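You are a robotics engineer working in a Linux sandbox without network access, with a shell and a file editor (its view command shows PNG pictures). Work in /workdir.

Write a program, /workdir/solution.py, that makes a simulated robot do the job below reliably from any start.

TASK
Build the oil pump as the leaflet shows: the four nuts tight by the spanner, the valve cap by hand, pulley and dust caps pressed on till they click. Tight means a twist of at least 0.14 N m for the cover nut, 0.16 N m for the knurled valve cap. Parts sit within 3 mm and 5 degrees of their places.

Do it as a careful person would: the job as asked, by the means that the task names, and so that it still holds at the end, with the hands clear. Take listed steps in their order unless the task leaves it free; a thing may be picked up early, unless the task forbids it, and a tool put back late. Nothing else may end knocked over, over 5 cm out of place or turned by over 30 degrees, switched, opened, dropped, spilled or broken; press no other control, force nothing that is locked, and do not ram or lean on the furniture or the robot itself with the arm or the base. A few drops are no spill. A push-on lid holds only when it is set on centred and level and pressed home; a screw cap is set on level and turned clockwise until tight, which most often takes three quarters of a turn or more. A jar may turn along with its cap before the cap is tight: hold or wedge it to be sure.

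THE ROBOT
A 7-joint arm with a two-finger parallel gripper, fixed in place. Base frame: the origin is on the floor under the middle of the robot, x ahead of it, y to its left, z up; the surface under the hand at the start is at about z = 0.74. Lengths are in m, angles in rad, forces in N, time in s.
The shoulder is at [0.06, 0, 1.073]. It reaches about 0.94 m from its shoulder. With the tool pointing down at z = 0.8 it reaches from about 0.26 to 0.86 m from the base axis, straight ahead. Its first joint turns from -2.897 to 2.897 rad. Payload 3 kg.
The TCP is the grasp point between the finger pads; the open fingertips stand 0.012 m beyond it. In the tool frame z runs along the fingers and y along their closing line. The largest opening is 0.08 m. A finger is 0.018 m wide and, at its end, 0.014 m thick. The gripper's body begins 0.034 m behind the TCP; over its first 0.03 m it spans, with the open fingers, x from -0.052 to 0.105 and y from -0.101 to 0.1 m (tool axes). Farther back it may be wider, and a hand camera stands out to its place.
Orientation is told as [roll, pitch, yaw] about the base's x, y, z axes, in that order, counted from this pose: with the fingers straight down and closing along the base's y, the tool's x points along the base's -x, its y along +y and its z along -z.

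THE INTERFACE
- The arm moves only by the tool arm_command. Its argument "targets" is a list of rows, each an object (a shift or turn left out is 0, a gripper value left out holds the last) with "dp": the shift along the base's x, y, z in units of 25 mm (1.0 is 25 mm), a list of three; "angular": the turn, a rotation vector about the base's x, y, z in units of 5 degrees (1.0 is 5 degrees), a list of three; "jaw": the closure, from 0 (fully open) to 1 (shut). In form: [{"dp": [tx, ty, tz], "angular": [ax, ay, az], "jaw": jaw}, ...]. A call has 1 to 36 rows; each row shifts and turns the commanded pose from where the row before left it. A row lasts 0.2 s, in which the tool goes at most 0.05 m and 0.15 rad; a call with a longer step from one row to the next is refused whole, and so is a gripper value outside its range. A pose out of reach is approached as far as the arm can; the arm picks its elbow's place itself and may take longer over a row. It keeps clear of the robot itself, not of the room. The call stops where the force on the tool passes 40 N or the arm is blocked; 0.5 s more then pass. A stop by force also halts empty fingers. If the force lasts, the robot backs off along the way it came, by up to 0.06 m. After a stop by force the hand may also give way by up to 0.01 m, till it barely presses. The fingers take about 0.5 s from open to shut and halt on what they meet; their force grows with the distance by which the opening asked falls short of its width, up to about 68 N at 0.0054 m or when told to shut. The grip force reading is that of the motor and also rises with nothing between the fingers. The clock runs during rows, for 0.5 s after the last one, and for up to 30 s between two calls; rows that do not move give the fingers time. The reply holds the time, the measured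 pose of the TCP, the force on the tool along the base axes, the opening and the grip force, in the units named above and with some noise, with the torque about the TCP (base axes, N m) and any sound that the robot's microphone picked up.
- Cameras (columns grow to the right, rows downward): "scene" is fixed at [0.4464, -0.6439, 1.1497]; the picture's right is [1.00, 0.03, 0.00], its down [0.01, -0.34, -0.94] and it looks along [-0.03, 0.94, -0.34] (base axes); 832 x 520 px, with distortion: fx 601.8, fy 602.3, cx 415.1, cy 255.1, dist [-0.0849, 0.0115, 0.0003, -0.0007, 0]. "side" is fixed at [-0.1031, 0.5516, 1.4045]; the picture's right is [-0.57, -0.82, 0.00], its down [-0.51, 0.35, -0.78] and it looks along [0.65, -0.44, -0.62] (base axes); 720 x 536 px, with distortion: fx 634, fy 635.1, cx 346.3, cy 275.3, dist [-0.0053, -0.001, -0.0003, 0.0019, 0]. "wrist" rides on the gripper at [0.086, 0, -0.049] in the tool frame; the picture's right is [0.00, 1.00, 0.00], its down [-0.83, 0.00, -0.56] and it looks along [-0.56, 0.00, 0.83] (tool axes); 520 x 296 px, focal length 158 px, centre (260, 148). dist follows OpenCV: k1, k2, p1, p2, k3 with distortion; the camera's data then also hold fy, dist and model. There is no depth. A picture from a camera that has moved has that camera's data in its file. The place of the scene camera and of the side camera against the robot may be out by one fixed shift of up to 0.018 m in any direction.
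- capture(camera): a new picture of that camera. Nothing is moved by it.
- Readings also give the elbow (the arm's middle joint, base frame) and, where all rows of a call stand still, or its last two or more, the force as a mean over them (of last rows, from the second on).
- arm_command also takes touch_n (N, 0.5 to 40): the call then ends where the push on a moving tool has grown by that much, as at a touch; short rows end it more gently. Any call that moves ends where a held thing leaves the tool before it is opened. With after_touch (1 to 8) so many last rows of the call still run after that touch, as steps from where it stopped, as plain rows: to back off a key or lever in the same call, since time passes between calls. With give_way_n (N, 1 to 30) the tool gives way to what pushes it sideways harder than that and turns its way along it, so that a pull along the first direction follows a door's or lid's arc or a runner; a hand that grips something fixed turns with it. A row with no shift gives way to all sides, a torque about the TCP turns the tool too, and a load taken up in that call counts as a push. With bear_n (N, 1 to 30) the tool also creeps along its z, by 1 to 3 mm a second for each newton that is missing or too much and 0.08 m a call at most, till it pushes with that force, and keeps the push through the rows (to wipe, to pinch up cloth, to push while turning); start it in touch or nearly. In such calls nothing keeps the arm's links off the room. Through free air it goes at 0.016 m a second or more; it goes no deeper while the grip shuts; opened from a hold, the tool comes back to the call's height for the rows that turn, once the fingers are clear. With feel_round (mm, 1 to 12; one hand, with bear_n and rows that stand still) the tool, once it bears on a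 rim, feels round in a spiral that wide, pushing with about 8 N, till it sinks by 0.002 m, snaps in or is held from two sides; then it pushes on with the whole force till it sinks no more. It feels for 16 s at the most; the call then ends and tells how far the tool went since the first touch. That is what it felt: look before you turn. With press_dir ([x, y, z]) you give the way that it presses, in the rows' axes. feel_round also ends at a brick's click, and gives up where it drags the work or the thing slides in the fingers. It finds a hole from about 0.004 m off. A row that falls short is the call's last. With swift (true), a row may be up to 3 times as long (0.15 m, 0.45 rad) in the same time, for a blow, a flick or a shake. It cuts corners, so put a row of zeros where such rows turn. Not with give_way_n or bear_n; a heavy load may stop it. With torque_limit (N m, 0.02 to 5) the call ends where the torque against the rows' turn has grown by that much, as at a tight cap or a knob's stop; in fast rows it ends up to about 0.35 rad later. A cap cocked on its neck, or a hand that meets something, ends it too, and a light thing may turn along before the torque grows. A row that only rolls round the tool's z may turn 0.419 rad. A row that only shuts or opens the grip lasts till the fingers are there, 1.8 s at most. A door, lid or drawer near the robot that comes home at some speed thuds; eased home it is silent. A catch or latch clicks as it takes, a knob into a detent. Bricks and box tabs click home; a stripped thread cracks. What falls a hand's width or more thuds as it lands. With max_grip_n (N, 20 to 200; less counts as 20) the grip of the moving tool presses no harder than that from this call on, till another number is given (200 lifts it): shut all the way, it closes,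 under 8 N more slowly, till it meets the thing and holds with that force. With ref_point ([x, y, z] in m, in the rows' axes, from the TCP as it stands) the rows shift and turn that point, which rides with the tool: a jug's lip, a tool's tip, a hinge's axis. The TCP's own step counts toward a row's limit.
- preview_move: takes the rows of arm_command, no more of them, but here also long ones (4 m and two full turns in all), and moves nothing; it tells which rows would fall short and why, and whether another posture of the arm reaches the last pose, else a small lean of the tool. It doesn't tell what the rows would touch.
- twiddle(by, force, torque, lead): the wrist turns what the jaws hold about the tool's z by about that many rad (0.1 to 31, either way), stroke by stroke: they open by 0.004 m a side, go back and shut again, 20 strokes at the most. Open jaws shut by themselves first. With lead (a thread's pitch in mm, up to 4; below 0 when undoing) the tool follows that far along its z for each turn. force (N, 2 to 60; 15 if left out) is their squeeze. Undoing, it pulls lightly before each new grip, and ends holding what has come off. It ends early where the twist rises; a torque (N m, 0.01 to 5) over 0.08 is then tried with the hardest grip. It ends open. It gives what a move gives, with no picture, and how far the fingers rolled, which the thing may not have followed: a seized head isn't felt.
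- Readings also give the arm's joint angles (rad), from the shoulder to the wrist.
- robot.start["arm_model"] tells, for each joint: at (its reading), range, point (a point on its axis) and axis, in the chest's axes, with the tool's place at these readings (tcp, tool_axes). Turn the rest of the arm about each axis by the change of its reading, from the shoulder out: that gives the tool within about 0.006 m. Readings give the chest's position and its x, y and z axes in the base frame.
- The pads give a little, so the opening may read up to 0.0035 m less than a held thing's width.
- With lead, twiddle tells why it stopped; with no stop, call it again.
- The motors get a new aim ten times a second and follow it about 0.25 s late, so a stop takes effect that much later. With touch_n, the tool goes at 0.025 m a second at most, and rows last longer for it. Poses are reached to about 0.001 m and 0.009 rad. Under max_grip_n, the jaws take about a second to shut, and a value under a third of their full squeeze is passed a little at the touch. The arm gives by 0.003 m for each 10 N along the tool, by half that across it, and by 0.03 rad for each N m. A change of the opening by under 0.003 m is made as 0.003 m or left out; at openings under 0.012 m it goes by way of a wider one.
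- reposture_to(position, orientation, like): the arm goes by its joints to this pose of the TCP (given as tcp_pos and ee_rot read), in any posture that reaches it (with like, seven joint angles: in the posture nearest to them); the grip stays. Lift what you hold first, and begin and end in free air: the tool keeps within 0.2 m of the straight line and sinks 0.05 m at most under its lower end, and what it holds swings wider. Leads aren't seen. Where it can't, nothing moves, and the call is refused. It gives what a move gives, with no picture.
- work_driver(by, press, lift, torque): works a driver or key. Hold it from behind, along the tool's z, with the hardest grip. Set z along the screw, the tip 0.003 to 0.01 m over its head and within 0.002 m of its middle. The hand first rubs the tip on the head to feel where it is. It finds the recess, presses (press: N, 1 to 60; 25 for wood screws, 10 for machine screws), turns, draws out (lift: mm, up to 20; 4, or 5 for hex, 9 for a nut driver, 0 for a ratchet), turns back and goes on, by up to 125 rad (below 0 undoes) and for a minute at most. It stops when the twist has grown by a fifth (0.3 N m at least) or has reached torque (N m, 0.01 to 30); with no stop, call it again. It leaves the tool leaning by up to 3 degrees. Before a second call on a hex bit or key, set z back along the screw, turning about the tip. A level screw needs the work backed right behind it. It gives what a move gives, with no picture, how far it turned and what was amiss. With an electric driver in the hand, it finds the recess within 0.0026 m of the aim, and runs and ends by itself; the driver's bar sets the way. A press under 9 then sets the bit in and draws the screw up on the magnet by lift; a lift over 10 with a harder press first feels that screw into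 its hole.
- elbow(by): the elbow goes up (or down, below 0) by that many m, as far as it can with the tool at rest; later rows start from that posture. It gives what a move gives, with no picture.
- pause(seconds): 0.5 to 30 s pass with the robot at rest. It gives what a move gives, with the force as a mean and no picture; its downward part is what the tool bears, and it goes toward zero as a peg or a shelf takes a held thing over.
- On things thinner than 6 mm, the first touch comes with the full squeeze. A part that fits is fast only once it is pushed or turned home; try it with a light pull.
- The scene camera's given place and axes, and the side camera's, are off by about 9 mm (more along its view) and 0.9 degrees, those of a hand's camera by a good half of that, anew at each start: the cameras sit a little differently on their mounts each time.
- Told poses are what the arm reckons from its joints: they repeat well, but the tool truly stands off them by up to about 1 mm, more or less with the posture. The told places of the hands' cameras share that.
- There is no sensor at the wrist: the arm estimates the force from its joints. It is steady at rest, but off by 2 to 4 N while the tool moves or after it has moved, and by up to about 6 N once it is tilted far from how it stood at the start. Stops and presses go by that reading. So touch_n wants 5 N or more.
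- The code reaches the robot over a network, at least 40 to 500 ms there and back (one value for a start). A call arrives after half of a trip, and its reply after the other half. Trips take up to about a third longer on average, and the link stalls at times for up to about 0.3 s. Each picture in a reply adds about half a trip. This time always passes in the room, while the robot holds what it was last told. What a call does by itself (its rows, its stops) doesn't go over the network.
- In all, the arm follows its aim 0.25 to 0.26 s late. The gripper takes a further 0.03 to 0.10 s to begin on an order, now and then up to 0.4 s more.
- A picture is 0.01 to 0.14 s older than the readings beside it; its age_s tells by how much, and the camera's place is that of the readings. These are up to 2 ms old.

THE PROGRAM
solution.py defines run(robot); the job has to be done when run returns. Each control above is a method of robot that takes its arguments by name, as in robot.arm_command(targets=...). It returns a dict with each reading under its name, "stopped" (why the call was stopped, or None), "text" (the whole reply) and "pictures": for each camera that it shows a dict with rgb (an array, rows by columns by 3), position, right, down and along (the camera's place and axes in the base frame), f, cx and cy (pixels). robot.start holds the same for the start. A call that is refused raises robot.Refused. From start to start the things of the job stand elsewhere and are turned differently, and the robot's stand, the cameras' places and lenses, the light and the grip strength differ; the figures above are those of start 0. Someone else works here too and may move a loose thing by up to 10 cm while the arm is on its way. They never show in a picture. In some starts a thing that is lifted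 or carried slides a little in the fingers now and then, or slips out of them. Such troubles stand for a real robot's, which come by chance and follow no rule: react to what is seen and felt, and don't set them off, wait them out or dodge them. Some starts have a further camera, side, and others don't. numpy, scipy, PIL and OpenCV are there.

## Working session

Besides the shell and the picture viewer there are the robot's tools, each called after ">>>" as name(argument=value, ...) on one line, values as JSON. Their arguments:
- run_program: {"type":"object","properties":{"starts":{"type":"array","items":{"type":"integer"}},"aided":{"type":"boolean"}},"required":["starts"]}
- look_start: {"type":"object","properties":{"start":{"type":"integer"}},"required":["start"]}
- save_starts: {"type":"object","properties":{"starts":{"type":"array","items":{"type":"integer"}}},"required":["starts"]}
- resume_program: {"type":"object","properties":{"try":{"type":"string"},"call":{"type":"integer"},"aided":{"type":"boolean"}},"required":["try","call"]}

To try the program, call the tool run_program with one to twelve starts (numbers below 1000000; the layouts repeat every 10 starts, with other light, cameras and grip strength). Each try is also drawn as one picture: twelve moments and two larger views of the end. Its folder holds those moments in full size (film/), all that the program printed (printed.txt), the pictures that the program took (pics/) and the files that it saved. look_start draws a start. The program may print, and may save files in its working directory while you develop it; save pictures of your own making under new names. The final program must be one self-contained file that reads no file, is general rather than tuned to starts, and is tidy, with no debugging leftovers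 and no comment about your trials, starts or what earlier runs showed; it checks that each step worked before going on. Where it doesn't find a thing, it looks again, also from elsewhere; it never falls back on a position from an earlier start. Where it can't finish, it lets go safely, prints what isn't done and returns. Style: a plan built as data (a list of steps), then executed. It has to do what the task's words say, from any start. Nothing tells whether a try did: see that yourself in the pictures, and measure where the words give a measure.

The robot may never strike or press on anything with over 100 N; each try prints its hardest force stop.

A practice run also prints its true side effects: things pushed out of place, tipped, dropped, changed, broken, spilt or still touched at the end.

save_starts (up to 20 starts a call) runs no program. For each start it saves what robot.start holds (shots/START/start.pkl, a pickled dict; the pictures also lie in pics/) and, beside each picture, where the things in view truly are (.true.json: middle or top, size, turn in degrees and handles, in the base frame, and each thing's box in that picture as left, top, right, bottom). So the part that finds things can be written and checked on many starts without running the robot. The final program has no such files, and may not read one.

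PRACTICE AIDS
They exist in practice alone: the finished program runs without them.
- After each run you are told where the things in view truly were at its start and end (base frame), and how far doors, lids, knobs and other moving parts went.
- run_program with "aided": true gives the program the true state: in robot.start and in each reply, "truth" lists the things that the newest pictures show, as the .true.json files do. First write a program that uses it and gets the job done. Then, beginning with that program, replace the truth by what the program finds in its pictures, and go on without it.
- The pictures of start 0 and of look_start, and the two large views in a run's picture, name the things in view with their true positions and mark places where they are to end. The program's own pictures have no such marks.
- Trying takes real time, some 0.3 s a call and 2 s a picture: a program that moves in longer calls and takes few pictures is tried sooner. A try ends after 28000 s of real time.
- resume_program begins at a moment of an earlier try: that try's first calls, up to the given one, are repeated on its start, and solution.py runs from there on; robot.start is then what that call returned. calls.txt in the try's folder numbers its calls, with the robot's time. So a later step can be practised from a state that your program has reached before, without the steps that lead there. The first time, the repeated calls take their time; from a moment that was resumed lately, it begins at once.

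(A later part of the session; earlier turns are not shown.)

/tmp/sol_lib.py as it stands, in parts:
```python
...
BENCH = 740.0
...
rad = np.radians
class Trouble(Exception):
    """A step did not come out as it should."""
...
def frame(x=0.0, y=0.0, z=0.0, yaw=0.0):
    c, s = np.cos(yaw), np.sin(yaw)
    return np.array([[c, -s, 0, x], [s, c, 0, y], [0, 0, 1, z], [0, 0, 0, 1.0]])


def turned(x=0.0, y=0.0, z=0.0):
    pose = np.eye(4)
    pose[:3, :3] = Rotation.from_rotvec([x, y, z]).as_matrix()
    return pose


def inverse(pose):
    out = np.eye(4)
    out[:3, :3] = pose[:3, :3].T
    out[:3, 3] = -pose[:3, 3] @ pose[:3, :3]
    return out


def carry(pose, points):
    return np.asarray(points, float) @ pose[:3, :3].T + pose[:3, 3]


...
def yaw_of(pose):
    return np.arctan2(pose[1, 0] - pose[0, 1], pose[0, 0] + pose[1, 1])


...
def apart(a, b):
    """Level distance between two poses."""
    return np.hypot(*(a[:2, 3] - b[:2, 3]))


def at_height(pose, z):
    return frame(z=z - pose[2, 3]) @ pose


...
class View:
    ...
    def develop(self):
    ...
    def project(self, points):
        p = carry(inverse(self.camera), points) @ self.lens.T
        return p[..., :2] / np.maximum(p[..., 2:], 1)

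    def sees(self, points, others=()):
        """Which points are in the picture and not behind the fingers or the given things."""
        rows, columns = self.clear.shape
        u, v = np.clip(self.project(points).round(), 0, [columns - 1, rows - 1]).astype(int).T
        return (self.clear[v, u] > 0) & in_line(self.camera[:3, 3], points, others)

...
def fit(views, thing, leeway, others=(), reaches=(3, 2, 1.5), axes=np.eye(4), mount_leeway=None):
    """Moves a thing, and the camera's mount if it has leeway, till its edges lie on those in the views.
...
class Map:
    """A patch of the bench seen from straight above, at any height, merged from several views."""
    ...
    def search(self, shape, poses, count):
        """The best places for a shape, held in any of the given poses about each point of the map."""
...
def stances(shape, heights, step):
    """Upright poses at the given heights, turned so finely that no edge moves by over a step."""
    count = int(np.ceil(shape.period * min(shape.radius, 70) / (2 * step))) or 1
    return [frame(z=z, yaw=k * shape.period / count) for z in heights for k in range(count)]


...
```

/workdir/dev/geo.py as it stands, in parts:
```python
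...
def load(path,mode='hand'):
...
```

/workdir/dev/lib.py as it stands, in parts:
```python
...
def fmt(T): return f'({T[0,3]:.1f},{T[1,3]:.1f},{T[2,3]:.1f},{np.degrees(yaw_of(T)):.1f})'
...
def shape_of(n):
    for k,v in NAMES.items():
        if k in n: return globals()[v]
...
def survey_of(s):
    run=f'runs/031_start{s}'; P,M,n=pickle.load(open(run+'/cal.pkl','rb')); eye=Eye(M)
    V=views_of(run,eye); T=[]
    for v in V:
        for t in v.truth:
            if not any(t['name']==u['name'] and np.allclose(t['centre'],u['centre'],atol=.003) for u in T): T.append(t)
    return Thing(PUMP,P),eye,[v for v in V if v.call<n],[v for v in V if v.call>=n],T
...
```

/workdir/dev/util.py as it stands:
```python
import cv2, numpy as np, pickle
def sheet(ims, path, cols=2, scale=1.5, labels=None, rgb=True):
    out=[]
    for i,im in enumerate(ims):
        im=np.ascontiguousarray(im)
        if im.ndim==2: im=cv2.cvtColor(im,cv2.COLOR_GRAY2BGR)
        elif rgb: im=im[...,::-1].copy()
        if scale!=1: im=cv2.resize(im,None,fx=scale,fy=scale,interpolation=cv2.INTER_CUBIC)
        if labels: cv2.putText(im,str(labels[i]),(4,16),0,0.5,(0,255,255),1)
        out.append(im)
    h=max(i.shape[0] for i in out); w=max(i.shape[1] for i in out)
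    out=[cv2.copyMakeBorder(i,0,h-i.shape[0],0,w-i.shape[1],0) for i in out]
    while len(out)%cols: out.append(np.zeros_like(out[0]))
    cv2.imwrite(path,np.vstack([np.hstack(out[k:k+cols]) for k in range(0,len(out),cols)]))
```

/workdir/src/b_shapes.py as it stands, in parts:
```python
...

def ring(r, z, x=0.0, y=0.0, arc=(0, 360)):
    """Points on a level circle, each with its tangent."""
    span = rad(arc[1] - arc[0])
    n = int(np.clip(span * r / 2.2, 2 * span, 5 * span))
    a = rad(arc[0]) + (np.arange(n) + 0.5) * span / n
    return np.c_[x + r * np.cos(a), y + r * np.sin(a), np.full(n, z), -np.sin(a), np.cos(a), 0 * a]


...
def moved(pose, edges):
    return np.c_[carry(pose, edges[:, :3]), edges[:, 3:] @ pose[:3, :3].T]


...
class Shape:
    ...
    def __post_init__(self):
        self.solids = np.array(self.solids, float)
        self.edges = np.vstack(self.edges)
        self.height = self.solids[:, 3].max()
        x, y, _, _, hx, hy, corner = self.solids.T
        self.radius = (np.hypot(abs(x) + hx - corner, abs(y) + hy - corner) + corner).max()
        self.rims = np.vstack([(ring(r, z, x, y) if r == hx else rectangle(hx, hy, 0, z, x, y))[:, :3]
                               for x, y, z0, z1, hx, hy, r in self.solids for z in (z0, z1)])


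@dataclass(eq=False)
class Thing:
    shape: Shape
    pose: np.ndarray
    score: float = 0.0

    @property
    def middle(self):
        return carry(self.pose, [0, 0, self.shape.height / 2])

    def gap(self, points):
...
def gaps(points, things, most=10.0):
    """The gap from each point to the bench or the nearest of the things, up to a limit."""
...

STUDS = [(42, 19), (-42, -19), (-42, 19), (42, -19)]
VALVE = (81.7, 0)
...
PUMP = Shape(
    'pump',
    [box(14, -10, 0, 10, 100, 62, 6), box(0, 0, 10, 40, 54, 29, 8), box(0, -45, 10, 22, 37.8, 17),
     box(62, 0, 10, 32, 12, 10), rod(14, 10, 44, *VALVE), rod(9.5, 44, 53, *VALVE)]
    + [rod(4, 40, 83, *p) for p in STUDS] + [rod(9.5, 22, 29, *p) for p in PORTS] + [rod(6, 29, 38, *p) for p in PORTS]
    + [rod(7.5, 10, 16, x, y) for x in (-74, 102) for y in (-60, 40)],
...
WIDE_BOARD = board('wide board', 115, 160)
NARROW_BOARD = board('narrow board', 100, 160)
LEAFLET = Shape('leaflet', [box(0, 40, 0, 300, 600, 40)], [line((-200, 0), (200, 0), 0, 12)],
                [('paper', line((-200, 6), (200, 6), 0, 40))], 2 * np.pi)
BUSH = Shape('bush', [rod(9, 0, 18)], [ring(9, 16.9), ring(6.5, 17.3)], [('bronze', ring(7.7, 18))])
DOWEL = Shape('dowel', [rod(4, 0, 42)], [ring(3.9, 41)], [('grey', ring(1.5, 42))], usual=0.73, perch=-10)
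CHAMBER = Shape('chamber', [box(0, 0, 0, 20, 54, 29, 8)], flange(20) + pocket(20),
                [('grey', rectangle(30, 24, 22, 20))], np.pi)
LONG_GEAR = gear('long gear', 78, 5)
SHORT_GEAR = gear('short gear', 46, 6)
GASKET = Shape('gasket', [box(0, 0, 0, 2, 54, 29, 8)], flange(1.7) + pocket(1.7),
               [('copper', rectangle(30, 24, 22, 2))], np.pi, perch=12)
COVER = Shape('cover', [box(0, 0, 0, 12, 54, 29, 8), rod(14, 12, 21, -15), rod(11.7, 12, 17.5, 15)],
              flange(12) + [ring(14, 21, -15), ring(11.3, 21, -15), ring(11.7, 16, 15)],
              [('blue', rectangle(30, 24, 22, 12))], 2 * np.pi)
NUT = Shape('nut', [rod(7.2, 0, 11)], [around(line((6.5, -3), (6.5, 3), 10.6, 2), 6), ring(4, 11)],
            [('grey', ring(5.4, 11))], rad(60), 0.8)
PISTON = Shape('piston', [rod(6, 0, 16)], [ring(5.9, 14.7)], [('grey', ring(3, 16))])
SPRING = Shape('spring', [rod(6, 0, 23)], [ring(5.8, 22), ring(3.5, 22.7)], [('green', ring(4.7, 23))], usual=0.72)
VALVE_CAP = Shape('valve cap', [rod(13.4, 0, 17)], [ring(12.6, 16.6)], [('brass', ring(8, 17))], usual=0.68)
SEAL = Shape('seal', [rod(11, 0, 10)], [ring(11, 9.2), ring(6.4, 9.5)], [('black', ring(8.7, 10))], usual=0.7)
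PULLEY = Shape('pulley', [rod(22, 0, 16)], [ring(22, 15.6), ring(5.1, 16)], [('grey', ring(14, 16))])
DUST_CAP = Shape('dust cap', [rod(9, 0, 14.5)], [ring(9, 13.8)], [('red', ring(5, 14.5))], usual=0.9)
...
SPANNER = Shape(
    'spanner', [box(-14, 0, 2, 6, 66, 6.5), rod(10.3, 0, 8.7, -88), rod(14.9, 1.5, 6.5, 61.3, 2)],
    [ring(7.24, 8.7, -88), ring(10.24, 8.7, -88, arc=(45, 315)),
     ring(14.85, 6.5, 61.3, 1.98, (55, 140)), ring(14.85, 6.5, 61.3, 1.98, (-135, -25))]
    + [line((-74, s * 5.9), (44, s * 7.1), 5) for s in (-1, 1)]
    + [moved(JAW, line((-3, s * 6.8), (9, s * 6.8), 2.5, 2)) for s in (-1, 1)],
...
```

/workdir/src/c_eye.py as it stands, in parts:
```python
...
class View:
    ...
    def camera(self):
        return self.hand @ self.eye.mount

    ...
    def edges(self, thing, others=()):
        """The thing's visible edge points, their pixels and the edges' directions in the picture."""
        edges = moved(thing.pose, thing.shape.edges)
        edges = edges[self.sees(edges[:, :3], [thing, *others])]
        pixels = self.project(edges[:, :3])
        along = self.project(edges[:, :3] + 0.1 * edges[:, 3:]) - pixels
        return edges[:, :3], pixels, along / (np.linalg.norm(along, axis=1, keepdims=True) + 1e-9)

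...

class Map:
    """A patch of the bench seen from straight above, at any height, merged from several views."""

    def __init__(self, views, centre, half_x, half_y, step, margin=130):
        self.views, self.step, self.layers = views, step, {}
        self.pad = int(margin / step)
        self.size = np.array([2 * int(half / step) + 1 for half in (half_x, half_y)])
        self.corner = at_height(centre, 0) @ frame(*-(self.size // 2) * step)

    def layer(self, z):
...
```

```bash
cd /workdir && mv src/e_job.py /tmp/e_job_old.py && cat > src/e_bench.py <<'E'
# ---------------------------------------------------------------- what is where

def grid(xs, ys, zs):
    return np.stack(np.meshgrid(xs, ys, zs), -1).reshape(-1, 3)


def span(a, b, spacing):
    return np.linspace(a, b, int(np.ceil(abs(b - a) / spacing)) + 1)


HAND_BODY = np.vstack([
    grid(span(-18, 18, 6), span(-101, 101, 6), [34]),
    grid([-24, 24], span(-101, 101, 8), [55]), grid([-31, 31], span(-101, 101, 12), [90]),
    grid(span(26, 52, 7), span(-30, 30, 7), [46, 100]), grid(span(-110, -61, 7), span(-27, 27, 7), [34, 70]),
    ring(50, 130)[:, :3], ring(60, 250)[:, :3]])


def hand_points(width):
    """Points on the outside of the hand, with the fingers that far apart."""
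    levels = [(-12, 0, 14.5), (-6, 0, 14.5), (0, 0, 14.5), (5.5, 0, 15.5), (11, 10, 19.5), (16, 13, 23), (21, 11, 26),
              (28, 11, 26)]
    return np.vstack([HAND_BODY] + [grid(span(-9, 9, 4.5), side * (width / 2 + span(inner, outer, 5)), [z])
                                    for z, inner, outer in levels for side in (-1, 1)])


def nearest_views(views, thing, count=8):
    return sorted(views, key=lambda view: apart(view.camera, thing.pose))[:count]


class Bench:
    """The pump, the furniture round it, the parts that lie about and the parts that are built in."""

    def __init__(self, pump):
        self.pump = pump
        self.fixed, self.loose, self.built = [pump], [], []

    def besides(self, *things):
        return [other for other in self.fixed + self.loose + self.built if other not in things]

    def on_pump(self, x=0.0, y=0.0, z=0.0, degrees=0.0):
        return self.pump.pose @ frame(x, y, z, rad(degrees))

    def room(self, poses, points, *ignored):
        """For each pose, the least gap between the points that it carries and the things."""
        carried = np.array([carry(pose, points) for pose in poses], np.float32)
        return gaps(carried, self.besides(*ignored)).min(1)

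    def floor(self, pose):
        """The height of whatever fixed thing is under a place."""
        heights = BENCH + np.arange(0.9, 50)
        solid = gaps(np.c_[np.tile(pose[:2, 3], (len(heights), 1)), heights], self.fixed) < 0
        return np.ceil(heights[solid].max()) if solid.any() else BENCH

    def find_furniture(self, views):
        chart = Map(views, self.on_pump(15), 410, 260, 3.0, margin=220)
        poses = [frame(z=BENCH, yaw=rad(degrees)) for degrees in range(-25, 26)]
        for shape in (WIDE_BOARD, NARROW_BOARD, LEAFLET):
            thing = fit(views, chart.search(shape, poses, 1)[0], (5, 5, 0.1, 0, 0, 0.05))
            if thing.score < 0.4:
                raise Trouble(f'the {shape.name} is not to be seen')
            if shape is LEAFLET:
                thing.pose = thing.pose @ turned(x=-LEAFLET_LEAN)
            self.fixed.append(thing)

    def stand(self, views, thing):
        """Fits a thing as standing upright on what is under it."""
        views, others = nearest_views(views, thing), self.besides(thing)
        turn = 0.1 if thing.shape.period else 0
        floor = self.floor(thing.pose)
        heights = [floor, floor + thing.shape.perch] if floor == BENCH + BOARD_TOP else [floor]
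        height = min(heights, key=lambda z: abs(z - thing.pose[2, 3]))
        if abs(height - thing.pose[2, 3]) > 5:
            thing.score = 0.0
        else:
            thing.pose = at_height(thing.pose, height)
            fit(views, thing, (2, 2, 0, 0, 0, turn), others)
        return thing

    def overlaps(self, thing):
        core = (carry(thing.pose, thing.shape.rims) * 2 + thing.middle) / 3
        return gaps(np.vstack([core, thing.middle]), [self.pump] + self.loose + self.built).min() < -0.5

    def take_stock(self, views, centre, half_x, half_y, wanted):
        """Adds those of the wanted parts that stand upright in a patch of the bench."""
        charts = {step: Map(views, centre, half_x, half_y, step) for step in (1.0, 2.0)}
        found = []
        for shape in dict.fromkeys(wanted):
            chart = charts[2.0 if shape.radius > 30 else 1.0]
            for height in {0, PLATE_TOP, BOARD_TOP, BOARD_TOP + shape.perch}:
                for thing in chart.search(shape, stances(shape, [BENCH + height], chart.step), wanted.count(shape) + 4):
                    if thing.score > 0.15 and not self.overlaps(thing):
                        found.append(self.stand(views, thing))
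        wanted = list(wanted)
        for thing in sorted(found, key=lambda thing: -thing.score - 0.1 * np.log(thing.shape.radius)):
            if thing.shape in wanted and thing.score > 0.55 and not self.overlaps(thing):
                wanted.remove(thing.shape)
                self.loose.append(thing)
        return found


E
python3 - <<'E'
p='/workdir/src/b_shapes.py'; s=open(p).read()
s=s.replace("STUDS = [","PLATE_TOP, BOARD_TOP = 10, 14\nLEAFLET_LEAN = rad(25)\nSTUDS = [")
open(p,'w').write(s)
E
cat > dev/t16.py <<'E'
from lib import *
ALL=[SPANNER,CHAMBER,GASKET,COVER,PULLEY,LONG_GEAR,SHORT_GEAR,VALVE_CAP,DUST_CAP,DUST_CAP,BUSH,BUSH,SEAL,SPRING,NUT,NUT,NUT,NUT,PISTON,DOWEL,DOWEL]
for s in map(int,sys.argv[1:]):
    pump,eye,C,V,T=survey_of(s); t0=time.time()
    gp=[]
    for v in C[-7:]:
        P=carry(pump.pose,PUMP.paint[1][1][:,:3]); u,w=v.project(P[v.sees(P,[pump])]).round().astype(int).T; gp.append(v.raw[w,u])
    gp=np.vstack(gp); gp=gp[gp.max(1)<3.5]; eye.white=(np.median(gp/gp[:,1:2],0)*np.median(gp[:,1])/.6).astype(np.float32)
    W=V+C[-7:]
    for v in W: v.develop()
    B=Bench(pump); B.find_furniture(V); F=B.take_stock(W,B.on_pump(15,-10),410,220,ALL)
    txt=''
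    for sh in dict.fromkeys(ALL):
        a=[t.score for t in B.loose if t.shape is sh]; b=[t.score for t in F if t.shape is sh and t not in B.loose and not B.overlaps(t)]
        txt+=f' {sh.name[:5]} {min(a,default=0):.2f}/{max(b,default=0):.2f}'
    bad=[t['name'] for t in T if not any(f.shape is shape_of(t['name']) and np.linalg.norm(f.pose[:2,3]-np.array(t['centre'][:2])*1000)<3 for f in B.loose)]
    print(s,f'{time.time()-t0:.0f}s',len(B.loose),txt,bad)
    pickle.dump([(t.shape.name,t.pose) for t in B.fixed+B.loose],open(f'/tmp/world{s}.pkl','wb'))
E
python3 dev/t16.py 10 11 12 13 14 > /tmp/o1 2>&1 & sleep 1; python3 dev/t16.py 15 16 17 18 19; wait; cat /tmp/o1
```

```text
15 21s 18  spann 0.00/0.48 chamb 0.98/0.00 gaske 0.91/0.28 cover 1.01/0.00 pulle 1.06/0.18 long  0.75/0.10 short 0.78/0.17 valve 1.06/0.19 dust  1.06/0.21 bush 0.95/0.42 seal 0.94/0.00 sprin 1.01/0.00 nut 1.04/0.22 pisto 1.01/0.00 dowel 0.00/0.34 ['dowel pin', 'dowel pin']
16 24s 17  spann 1.05/0.50 chamb 1.01/0.00 gaske 0.00/0.33 cover 1.03/0.00 pulle 1.08/0.00 long  0.86/0.00 short 0.75/0.10 valve 1.08/0.28 dust  1.06/0.22 bush 1.06/0.52 seal 0.00/0.50 sprin 0.95/0.00 nut 1.03/0.00 pisto 1.05/0.44 dowel 0.00/0.00 ['dowel pin', 'dowel pin', 'shaft seal', 'copper gasket']
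17 21s 18  spann 0.58/0.38 chamb 1.03/0.00 gaske 0.00/0.30 cover 1.00/0.00 pulle 1.06/0.18 long  0.00/0.08 short 0.72/0.00 valve 0.86/0.28 dust  1.06/0.20 bush 0.83/0.49 seal 0.93/0.00 sprin 0.94/0.00 nut 0.87/0.00 pisto 1.02/0.00 dowel 0.93/0.32 ['dowel pin', 'copper gasket', 'long-shaft gear']
18 21s 18  spann 0.00/0.46 chamb 0.92/0.00 gaske 0.98/0.32 cover 1.01/0.00 pulle 1.03/0.00 long  0.80/0.04 short 0.72/0.04 valve 0.97/0.26 dust  1.05/0.18 bush 1.02/0.44 seal 0.97/0.00 sprin 0.97/0.00 nut 1.04/0.00 pisto 1.00/0.00 dowel 0.00/0.05 ['dowel pin', 'dowel pin']
19 20s 20  spann 0.99/0.66 chamb 0.90/0.24 gaske 0.00/0.35 cover 1.00/0.00 pulle 1.05/0.23 long  0.72/0.00 short 0.69/0.07 valve 0.83/0.25 dust  1.02/0.21 bush 0.92/0.52 seal 0.88/0.00 sprin 1.07/0.00 nut 0.98/0.43 pisto 1.00/0.47 dowel 0.97/0.42 ['copper gasket']
10 22s 19  spann 0.70/0.47 chamb 0.92/0.18 gaske 0.93/0.29 cover 1.05/0.00 pulle 1.06/0.00 long  0.80/0.07 short 0.69/0.07 valve 1.01/0.30 dust  1.05/0.21 bush 0.89/0.46 seal 1.05/0.13 sprin 0.74/0.00 nut 0.93/0.19 pisto 0.96/0.34 dowel 0.00/0.43 ['dowel pin', 'dowel pin']
11 23s 20  spann 0.00/0.51 chamb 0.93/0.00 gaske 0.93/0.30 cover 0.98/0.00 pulle 1.02/0.00 long  0.82/0.00 short 0.62/0.00 valve 0.83/0.22 dust  1.05/0.18 bush 0.99/0.52 seal 0.89/0.00 sprin 1.01/0.37 nut 1.01/0.00 pisto 1.03/0.00 dowel 0.85/0.44 ['dowel pin', 'dowel pin']
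12 21s 21  spann 0.97/0.52 chamb 0.99/0.00 gaske 1.00/0.35 cover 1.04/0.00 pulle 1.04/0.00 long  0.66/0.00 short 0.71/0.00 valve 0.90/0.26 dust  1.06/0.21 bush 0.93/0.50 seal 0.96/0.00 sprin 1.06/0.19 nut 0.78/0.00 pisto 0.93/0.00 dowel 0.91/0.00 []
13 19s 18  spann 0.00/0.44 chamb 1.00/0.00 gaske 0.97/0.33 cover 0.99/0.00 pulle 1.06/0.00 long  0.78/0.00 short 0.72/0.00 valve 0.97/0.30 dust  1.06/0.22 bush 0.88/0.47 seal 1.04/0.00 sprin 0.68/0.12 nut 1.02/0.00 pisto 1.03/0.00 dowel 0.00/0.47 ['dowel pin', 'dowel pin']
14 21s 18  spann 0.62/0.48 chamb 1.00/0.18 gaske 0.95/0.34 cover 1.00/0.00 pulle 1.05/0.21 long  0.72/0.00 short 0.00/0.10 valve 0.96/0.25 dust  1.06/0.21 bush 1.02/0.46 seal 0.81/0.17 sprin 0.68/0.00 nut 0.98/0.47 pisto 1.03/0.00 dowel 0.00/0.25 ['dowel pin', 'dowel pin', 'short-shaft gear']
```

```bash
cd /workdir && sed -i 's/np.arange(0.9, 50)/np.arange(0.5, 50)/; s/(5, 5, 0.1, 0, 0, 0.05))$/(5, 5, 0, 0, 0, 0.05))/' src/e_bench.py && python3 dev/t16.py 10 11 12 13 14 > /tmp/o1 2>&1 & sleep 2; cd /workdir; python3 dev/t16.py 15 16 17 18 19; wait; cat /tmp/o1
```

```text
15 22s 21  spann 0.99/0.52 chamb 1.00/0.00 gaske 0.91/0.28 cover 1.01/0.00 pulle 1.06/0.00 long  0.75/0.00 short 0.78/0.17 valve 0.96/0.19 dust  1.06/0.21 bush 0.95/0.42 seal 0.94/0.00 sprin 1.01/0.00 nut 1.01/0.21 pisto 1.01/0.00 dowel 0.92/0.39 []
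16 23s 19  spann 1.05/0.50 chamb 1.01/0.00 gaske 0.00/0.33 cover 1.03/0.00 pulle 1.08/0.00 long  0.86/0.00 short 0.75/0.10 valve 1.06/0.28 dust  1.04/0.22 bush 1.06/0.52 seal 0.00/0.50 sprin 0.90/0.00 nut 1.04/0.00 pisto 1.05/0.00 dowel 0.98/0.00 ['shaft seal', 'copper gasket']
17 22s 17  spann 0.58/0.38 chamb 1.03/0.00 gaske 0.00/0.30 cover 1.00/0.00 pulle 1.06/0.18 long  0.00/0.08 short 0.72/0.00 valve 0.97/0.28 dust  1.05/0.20 bush 0.83/0.49 seal 0.93/0.00 sprin 0.94/0.00 nut 0.85/0.00 pisto 1.02/0.00 dowel 0.00/0.36 ['dowel pin', 'dowel pin', 'copper gasket', 'long-shaft gear']
18 25s 19  spann 0.00/0.46 chamb 0.85/0.00 gaske 0.00/0.36 cover 0.98/0.00 pulle 1.03/0.00 long  0.80/0.04 short 0.72/0.04 valve 0.97/0.26 dust  1.05/0.20 bush 0.99/0.37 seal 0.97/0.00 sprin 0.97/0.00 nut 1.06/0.00 pisto 1.00/0.00 dowel 0.98/0.05 ['copper gasket']
19 22s 21  spann 0.99/0.65 chamb 0.91/0.24 gaske 0.97/0.37 cover 0.98/0.00 pulle 1.02/0.24 long  0.72/0.00 short 0.69/0.07 valve 0.83/0.25 dust  1.02/0.21 bush 0.92/0.49 seal 0.88/0.00 sprin 1.07/0.00 nut 0.98/0.43 pisto 1.00/0.47 dowel 0.97/0.42 []
10 20s 18  spann 0.69/0.47 chamb 0.88/0.17 gaske 0.00/0.30 cover 1.00/0.00 pulle 0.99/0.00 long  0.80/0.07 short 0.69/0.07 valve 1.01/0.30 dust  1.05/0.21 bush 0.89/0.42 seal 1.05/0.13 sprin 0.74/0.00 nut 0.92/0.19 pisto 0.96/0.34 dowel 0.00/0.43 ['dowel pin', 'dowel pin', 'copper gasket']
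11 23s 19  spann 0.00/0.51 chamb 0.88/0.00 gaske 0.00/0.33 cover 0.95/0.00 pulle 0.97/0.00 long  0.82/0.00 short 0.62/0.00 valve 0.83/0.22 dust  1.05/0.21 bush 0.99/0.47 seal 0.89/0.00 sprin 1.01/0.37 nut 1.01/0.00 pisto 1.03/0.00 dowel 0.79/0.44 ['dowel pin', 'dowel pin', 'copper gasket']
12 22s 20  spann 0.97/0.52 chamb 0.99/0.00 gaske 1.00/0.35 cover 1.04/0.00 pulle 1.04/0.00 long  0.66/0.00 short 0.71/0.00 valve 0.90/0.26 dust  1.06/0.21 bush 0.95/0.50 seal 0.96/0.00 sprin 1.06/0.19 nut 0.78/0.00 pisto 0.93/0.00 dowel 0.91/0.00 ['dowel pin']
13 23s 21  spann 1.00/0.48 chamb 1.00/0.00 gaske 0.97/0.33 cover 0.99/0.00 pulle 1.06/0.00 long  0.78/0.00 short 0.72/0.00 valve 0.97/0.30 dust  1.06/0.22 bush 0.88/0.47 seal 1.04/0.00 sprin 0.68/0.12 nut 1.07/0.00 pisto 1.03/0.00 dowel 1.00/0.47 []
14 24s 21  spann 0.99/0.59 chamb 0.99/0.18 gaske 0.95/0.34 cover 1.00/0.00 pulle 1.05/0.21 long  0.72/0.00 short 0.65/0.07 valve 0.96/0.25 dust  1.06/0.21 bush 1.02/0.46 seal 0.81/0.17 sprin 0.68/0.00 nut 0.98/0.47 pisto 1.03/0.00 dowel 0.99/0.24 []
```

```bash
cd /workdir && cat > dev/t17.py <<'E'
from lib import *
for s in range(10,20):
    W=pickle.load(open(f'/tmp/world{s}.pkl','rb')); I=inverse(W[0][1])
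    print(s,W[0][1][2,3].round(2),[fmt(I@p) for n,p in W[1:4]],[p[2,3] for n,p in W[1:3]],[fmt(I@p) for n,p in W if n=='dowel'])
E
python3 dev/t17.py
```

```text
10 740.0 ['(-246.7,-32.3,0.0,-5.6)', '(307.6,2.3,0.0,5.3)', '(74.3,227.1,0.0,7.7)'] [np.float64(740.6472000198513), np.float64(739.243337902294)] []
11 740.0 ['(-244.6,-14.9,0.1,-3.1)', '(296.7,-49.3,0.1,3.6)', '(-24.9,234.2,0.1,-2.9)'] [np.float64(741.0500244350677), np.float64(738.9606551630992)] ['(60.4,-137.9,0.1,0.0)', '(-336.6,-147.9,14.5,0.0)']
12 740.0 ['(-217.2,-30.2,-0.0,0.5)', '(294.5,-49.2,-0.0,2.3)', '(97.9,245.1,-0.0,1.4)'] [np.float64(739.8875010575721), np.float64(740.3034555314542)] ['(228.0,-177.1,3.5,0.0)']
13 740.0 ['(-241.9,21.9,0.0,-1.0)', '(276.9,0.4,0.0,-2.4)', '(25.1,236.9,0.0,-5.3)'] [np.float64(740.2494632603198), np.float64(739.7888369825091)] ['(251.7,-123.8,4.4,0.0)', '(199.4,-121.2,4.4,0.0)']
14 740.0 ['(-252.3,-50.0,0.0,-4.4)', '(284.8,-3.5,0.0,-8.2)', '(-74.2,195.7,0.0,-0.9)'] [np.float64(739.9898759473722), np.float64(739.8511391450304)] ['(195.3,-116.5,4.4,0.0)', '(247.1,-124.0,4.5,0.0)']
15 740.0 ['(-241.9,-48.4,0.0,-3.3)', '(285.1,9.9,0.0,7.8)', '(33.3,241.6,0.0,1.5)'] [np.float64(740.0133851909616), np.float64(739.9082145806336)] ['(282.0,-116.3,4.3,0.0)', '(230.8,-123.2,4.3,0.0)']
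16 740.0 ['(-235.4,-39.3,-0.0,6.2)', '(271.5,4.7,-0.0,-8.1)', '(105.9,224.9,-0.0,6.3)'] [np.float64(739.5450025580129), np.float64(740.3667265555384)] ['(182.6,-107.8,4.1,0.0)', '(234.1,-115.2,4.1,0.0)']
17 740.0 ['(-228.2,13.0,-0.1,2.2)', '(300.1,-0.8,-0.1,12.7)', '(-7.5,232.7,-0.1,-0.6)'] [np.float64(738.9496751597832), np.float64(741.2254763373913)] []
18 740.0 ['(-260.6,-6.7,0.0,1.7)', '(267.3,20.5,0.0,-1.3)', '(-4.3,224.8,0.0,3.0)'] [np.float64(740.5465236097295), np.float64(739.4969839650807)] ['(192.6,-102.6,4.3,0.0)', '(244.7,-104.0,4.4,0.0)']
19 740.0 ['(-243.9,-15.5,0.0,0.2)', '(280.2,-5.2,0.0,-1.2)', '(93.0,201.3,0.0,0.9)'] [np.float64(739.9999999999991), np.float64(739.9999999999991)] ['(257.5,-129.6,4.0,0.0)', '(205.7,-128.5,4.0,0.0)']
```

```bash
cd /workdir && python3 - <<'E'
p='/workdir/src/c_eye.py'; s=open(p).read()
s=s.replace('''class Map:
''','''def balance(views, pump):
    """Takes the pump's bare top for grey."""
    samples = []
    for view in views:
        points = carry(pump.pose, pump.shape.paint[1][1][:, :3])
        u, v = view.project(points[view.sees(points, [pump])]).round().astype(int).T
        samples.append(view.raw[v, u])
    samples = np.vstack(samples)
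    samples = samples[samples.max(1) <= max(3.5, np.percentile(samples.max(1), 20))]
    grey = np.median(samples / samples[:, 1:2], 0) * np.median(samples[:, 1])
    views[0].eye.white = (grey / 0.6).astype(np.float32)
    for view in views:
        view.develop()


class Map:
''')
open(p,'w').write(s)
p='/workdir/dev/t16.py'; s=open(p).read()
a=s.index("    gp=[]"); b=s.index("    B=Bench")
s=s[:a]+'''    pump.pose=frame(*pump.pose[:2,3],BENCH,yaw_of(pump.pose)); balance(C[-7:],pump); W=V+C[-7:]
    for v in V: v.develop()
    N=C[-7:]+nearest_views(V,pump,4)
    fit(N,pump,(5,5,0,0,0,.05),reaches=(4,3,2,1.5,1.5),mount_leeway=(6,6,6,.02,.02,.02))
    for v in W: v.develop()
'''+s[b:]
s=s.replace("print(s,f'","print(s,fmt(pump.pose),f'{pump.score:.2f} ").replace("[(t.shape.name,t.pose) for t in B.fixed+B.loose]","([(t.shape.name,t.pose) for t in B.fixed+B.loose],eye.mount,eye.white)")
open(p,'w').write(s)
E
python3 dev/t16.py 10 11 12 13 14 > /tmp/o1 2>&1 & sleep 2; cd /workdir; python3 dev/t16.py 15 16 17 18 19; wait; cat /tmp/o1
```

```text
15 (241.6,587.0,740.0,-45.1) 0.97 23s 21  spann 0.99/0.55 chamb 1.00/0.00 gaske 0.91/0.29 cover 1.01/0.00 pulle 1.06/0.00 long  0.75/0.00 short 0.77/0.07 valve 0.98/0.19 dust  1.06/0.20 bush 0.95/0.43 seal 0.93/0.00 sprin 1.01/0.00 nut 1.01/0.00 pisto 0.97/0.00 dowel 0.98/0.38 []
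16 (381.7,515.2,740.0,-45.0) 1.01 22s 20  spann 1.05/0.68 chamb 1.03/0.00 gaske 1.00/0.34 cover 1.04/0.00 pulle 1.08/0.00 long  0.89/0.00 short 0.74/0.10 valve 1.07/0.27 dust  1.06/0.22 bush 1.07/0.51 seal 0.00/0.49 sprin 0.90/0.00 nut 1.04/0.00 pisto 1.04/0.00 dowel 0.97/0.17 ['shaft seal']
17 (311.3,515.3,740.0,-44.9) 0.97 22s 21  spann 0.99/0.48 chamb 1.03/0.00 gaske 0.97/0.31 cover 1.01/0.00 pulle 1.04/0.00 long  0.72/0.00 short 0.71/0.00 valve 0.88/0.24 dust  1.06/0.21 bush 0.85/0.46 seal 0.93/0.00 sprin 0.95/0.00 nut 0.98/0.25 pisto 1.03/0.00 dowel 0.89/0.29 []
18 (241.2,515.2,740.0,-45.1) 0.97 23s 21  spann 1.02/0.49 chamb 0.92/0.00 gaske 0.98/0.30 cover 1.01/0.00 pulle 1.03/0.00 long  0.79/0.08 short 0.73/0.08 valve 1.02/0.25 dust  1.05/0.21 bush 1.00/0.41 seal 0.98/0.00 sprin 0.97/0.00 nut 1.06/0.22 pisto 0.99/0.00 dowel 1.03/0.05 []
19 (534.9,293.8,740.0,-90.1) 0.96 21s 21  spann 0.99/0.63 chamb 0.91/0.26 gaske 0.97/0.37 cover 0.98/0.00 pulle 1.02/0.33 long  0.71/0.00 short 0.69/0.10 valve 0.83/0.25 dust  1.03/0.21 bush 0.91/0.50 seal 0.88/0.00 sprin 1.07/0.00 nut 0.98/0.48 pisto 1.00/0.49 dowel 0.99/0.35 []
10 (485.1,144.2,740.0,-89.9) 1.01 22s 21  spann 0.98/0.69 chamb 0.92/0.16 gaske 0.93/0.28 cover 1.05/0.00 pulle 1.06/0.21 long  0.81/0.00 short 0.73/0.08 valve 0.99/0.24 dust  1.06/0.22 bush 0.89/0.47 seal 1.05/0.15 sprin 0.74/0.00 nut 0.92/0.36 pisto 0.94/0.36 dowel 0.93/0.43 []
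11 (621.4,-135.1,740.0,-135.1) 0.97 22s 21  spann 0.97/0.53 chamb 0.93/0.00 gaske 0.94/0.31 cover 0.97/0.00 pulle 1.02/0.00 long  0.79/0.00 short 0.61/0.00 valve 0.89/0.19 dust  1.06/0.22 bush 1.01/0.50 seal 0.89/0.00 sprin 1.01/0.30 nut 1.03/0.17 pisto 1.04/0.00 dowel 1.01/0.99 ['dowel pin']
12 (534.7,244.3,740.0,-90.0) 0.94 23s 21  spann 0.97/0.55 chamb 1.00/0.00 gaske 0.99/0.34 cover 1.05/0.00 pulle 1.04/0.00 long  0.67/0.00 short 0.70/0.00 valve 0.90/0.24 dust  1.06/0.22 bush 0.95/0.50 seal 0.96/0.00 sprin 1.03/0.18 nut 0.79/0.00 pisto 0.94/0.00 dowel 0.84/0.00 []
13 (585.4,243.8,740.0,-90.1) 0.99 21s 21  spann 1.00/0.49 chamb 1.00/0.00 gaske 0.97/0.33 cover 0.99/0.00 pulle 1.07/0.00 long  0.79/0.00 short 0.71/0.00 valve 0.96/0.30 dust  1.06/0.22 bush 0.88/0.44 seal 1.04/0.00 sprin 0.69/0.15 nut 1.07/0.21 pisto 1.00/0.00 dowel 1.01/0.46 []
14 (276.6,550.7,740.0,-45.1) 0.97 23s 21  spann 1.00/0.59 chamb 0.99/0.00 gaske 0.95/0.34 cover 1.00/0.00 pulle 1.05/0.00 long  0.72/0.00 short 0.64/0.06 valve 0.97/0.24 dust  1.06/0.25 bush 1.02/0.49 seal 0.81/0.19 sprin 0.68/0.00 nut 0.98/0.38 pisto 1.02/0.00 dowel 0.97/0.27 []
```

```bash
cd /workdir && python3 - <<'E'
p='/workdir/src/b_shapes.py'; s=open(p).read()
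s=s.replace('''                               for x, y, z0, z1, hx, hy, r in self.solids for z in (z0, z1)])
''','''                               for x, y, z0, z1, hx, hy, r in self.solids for z in (z0, z1)])

    def outline(self, eye):
        """The edges, with the sides and feet of the round middle parts as they show from an eye."""
        edges, distance = [self.edges], np.hypot(*eye[:2])
        for x, y, z0, z1, hx, _, r in self.solids:
            if x == y == 0 and r == hx and distance > r + 0.3 * abs(eye[2] - z1):
                z = span(z0 + 2, z1 - 2, 3)
                for a in np.arctan2(eye[1], eye[0]) + np.arccos(r / distance) * np.array([-1, 1]):
                    edges.append(np.c_[np.outer(z * 0 + r, [np.cos(a), np.sin(a)]), z, 0 * z, 0 * z, z * 0 + 1])
                edges.append(ring(r, z0 + 0.5))
        return np.vstack(edges)
''')
s=s.replace('''def ring(r''','''def span(a, b, spacing):
    return np.linspace(a, b, int(np.ceil(abs(b - a) / spacing)) + 1)


def grid(xs, ys, zs):
    return np.stack(np.meshgrid(xs, ys, zs), -1).reshape(-1, 3)


def ring(r''',1)
open(p,'w').write(s)
p='/workdir/src/e_bench.py'; s=open(p).read()
a=s.index('def grid'); b=s.index('HAND_BODY =')
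s=s[:a]+s[b:]
open(p,'w').write(s)
p='/workdir/src/c_eye.py'; s=open(p).read()
s=s.replace("edges = moved(thing.pose, thing.shape.edges)\n        edges = edges[self","edges = moved(thing.pose, thing.shape.outline(carry(inverse(thing.pose), self.camera[:3, 3])))\n        edges = edges[self")
open(p,'w').write(s)
p='/workdir/dev/t16.py'; s=open(p).read()
s=s.replace("    print(s,","    E=np.array([min((f.middle[:2]-np.array(t['centre'][:2])*1000 for f in B.loose),key=np.linalg.norm) for t in T if t['name'] not in bad]); txt+=f' sd {E.std(0)} {E.mean(0)}'\n    print(s,")
open(p,'w').write(s)
E
python3 dev/t16.py 10 11 12 13 14 > /tmp/o1 2>&1 & sleep 2; cd /workdir; python3 dev/t16.py 15 16 17 18 19; wait; cat /tmp/o1
```

```text
15 (241.6,587.0,740.0,-45.1) 0.97 24s 21  spann 0.99/0.55 chamb 1.00/0.00 gaske 0.91/0.29 cover 1.01/0.00 pulle 1.05/0.00 long  0.79/0.00 short 0.80/0.00 valve 1.01/0.12 dust  0.98/0.15 bush 0.93/0.36 seal 1.00/0.00 sprin 0.99/0.00 nut 0.91/0.00 pisto 0.91/0.00 dowel 0.99/0.42 sd [0.37 0.29] [0.3  0.83] []
16 (381.7,515.2,740.0,-45.0) 1.01 25s 20  spann 1.05/0.68 chamb 1.03/0.00 gaske 1.00/0.34 cover 1.04/0.00 pulle 1.08/0.00 long  0.94/0.00 short 0.81/0.06 valve 1.06/0.23 dust  0.97/0.17 bush 1.04/0.43 seal 0.00/0.47 sprin 0.90/0.00 nut 0.82/0.00 pisto 0.87/0.00 dowel 1.03/0.13 sd [0.38 0.28] [-1.01 -0.07] ['shaft seal']
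17 (311.3,515.3,740.0,-44.9) 0.97 25s 21  spann 0.99/0.48 chamb 1.03/0.00 gaske 0.97/0.31 cover 1.01/0.00 pulle 1.04/0.00 long  0.87/0.00 short 0.75/0.00 valve 0.92/0.26 dust  0.98/0.15 bush 0.85/0.37 seal 0.98/0.00 sprin 0.90/0.00 nut 0.88/0.16 pisto 0.85/0.00 dowel 0.93/0.14 sd [0.31 0.41] [-0.57 -0.16] []
18 (241.2,515.2,740.0,-45.1) 0.97 26s 21  spann 1.02/0.49 chamb 0.92/0.00 gaske 0.98/0.30 cover 1.01/0.00 pulle 1.02/0.00 long  0.88/0.07 short 0.78/0.08 valve 1.03/0.23 dust  0.96/0.16 bush 0.95/0.35 seal 1.04/0.00 sprin 0.89/0.00 nut 0.93/0.13 pisto 0.87/0.00 dowel 1.01/0.00 sd [0.45 0.35] [-0.1  -0.08] []
19 (534.9,293.8,740.0,-90.1) 0.96 25s 21  spann 0.99/0.63 chamb 0.91/0.26 gaske 0.97/0.37 cover 0.98/0.00 pulle 1.03/0.24 long  0.79/0.00 short 0.77/0.00 valve 0.88/0.22 dust  0.95/0.15 bush 0.92/0.38 seal 0.96/0.00 sprin 1.01/0.00 nut 0.85/0.41 pisto 0.78/0.35 dowel 0.93/0.33 sd [0.19 0.27] [-0.18  0.05] []
10 (485.1,144.2,740.0,-89.9) 1.01 23s 21  spann 0.98/0.69 chamb 0.92/0.16 gaske 0.93/0.28 cover 1.05/0.00 pulle 1.03/0.24 long  0.88/0.00 short 0.83/0.03 valve 0.99/0.26 dust  0.98/0.15 bush 0.90/0.37 seal 1.13/0.18 sprin 0.85/0.00 nut 0.78/0.33 pisto 0.87/0.32 dowel 0.99/0.38 sd [0.36 0.29] [0.15 0.22] []
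11 (621.4,-135.1,740.0,-135.1) 0.97 24s 21  spann 0.97/0.53 chamb 0.93/0.00 gaske 0.94/0.31 cover 0.97/0.00 pulle 1.02/0.00 long  0.83/0.00 short 0.68/0.00 valve 0.91/0.21 dust  0.94/0.17 bush 0.98/0.39 seal 0.94/0.00 sprin 1.02/0.24 nut 0.92/0.23 pisto 0.81/0.00 dowel 0.91/0.21 sd [0.34 0.26] [-0.14  0.09] []
12 (534.7,244.3,740.0,-90.0) 0.94 25s 21  spann 0.97/0.55 chamb 1.00/0.00 gaske 0.99/0.34 cover 1.05/0.00 pulle 1.03/0.00 long  0.71/0.00 short 0.74/0.00 valve 0.89/0.20 dust  0.96/0.17 bush 0.91/0.40 seal 0.99/0.00 sprin 1.07/0.02 nut 0.66/0.00 pisto 0.80/0.00 dowel 1.02/0.00 sd [0.27 0.17] [-0.31  0.46] []
13 (585.4,243.8,740.0,-90.1) 0.99 24s 21  spann 1.00/0.49 chamb 1.00/0.00 gaske 0.97/0.33 cover 0.99/0.00 pulle 1.05/0.00 long  0.85/0.00 short 0.75/0.04 valve 0.97/0.20 dust  0.96/0.17 bush 0.86/0.44 seal 1.10/0.00 sprin 0.79/0.11 nut 0.99/0.25 pisto 0.90/0.00 dowel 1.05/0.12 sd [0.2  0.27] [ 0.5  -0.18] []
14 (276.6,550.7,740.0,-45.1) 0.97 27s 21  spann 1.00/0.59 chamb 0.99/0.00 gaske 0.95/0.34 cover 1.00/0.00 pulle 1.04/0.00 long  0.82/0.00 short 0.75/0.13 valve 0.95/0.24 dust  0.96/0.16 bush 0.99/0.42 seal 0.82/0.14 sprin 0.85/0.00 nut 0.94/0.28 pisto 0.85/0.00 dowel 1.04/0.11 sd [0.25 0.16] [0.11 0.11] []
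```

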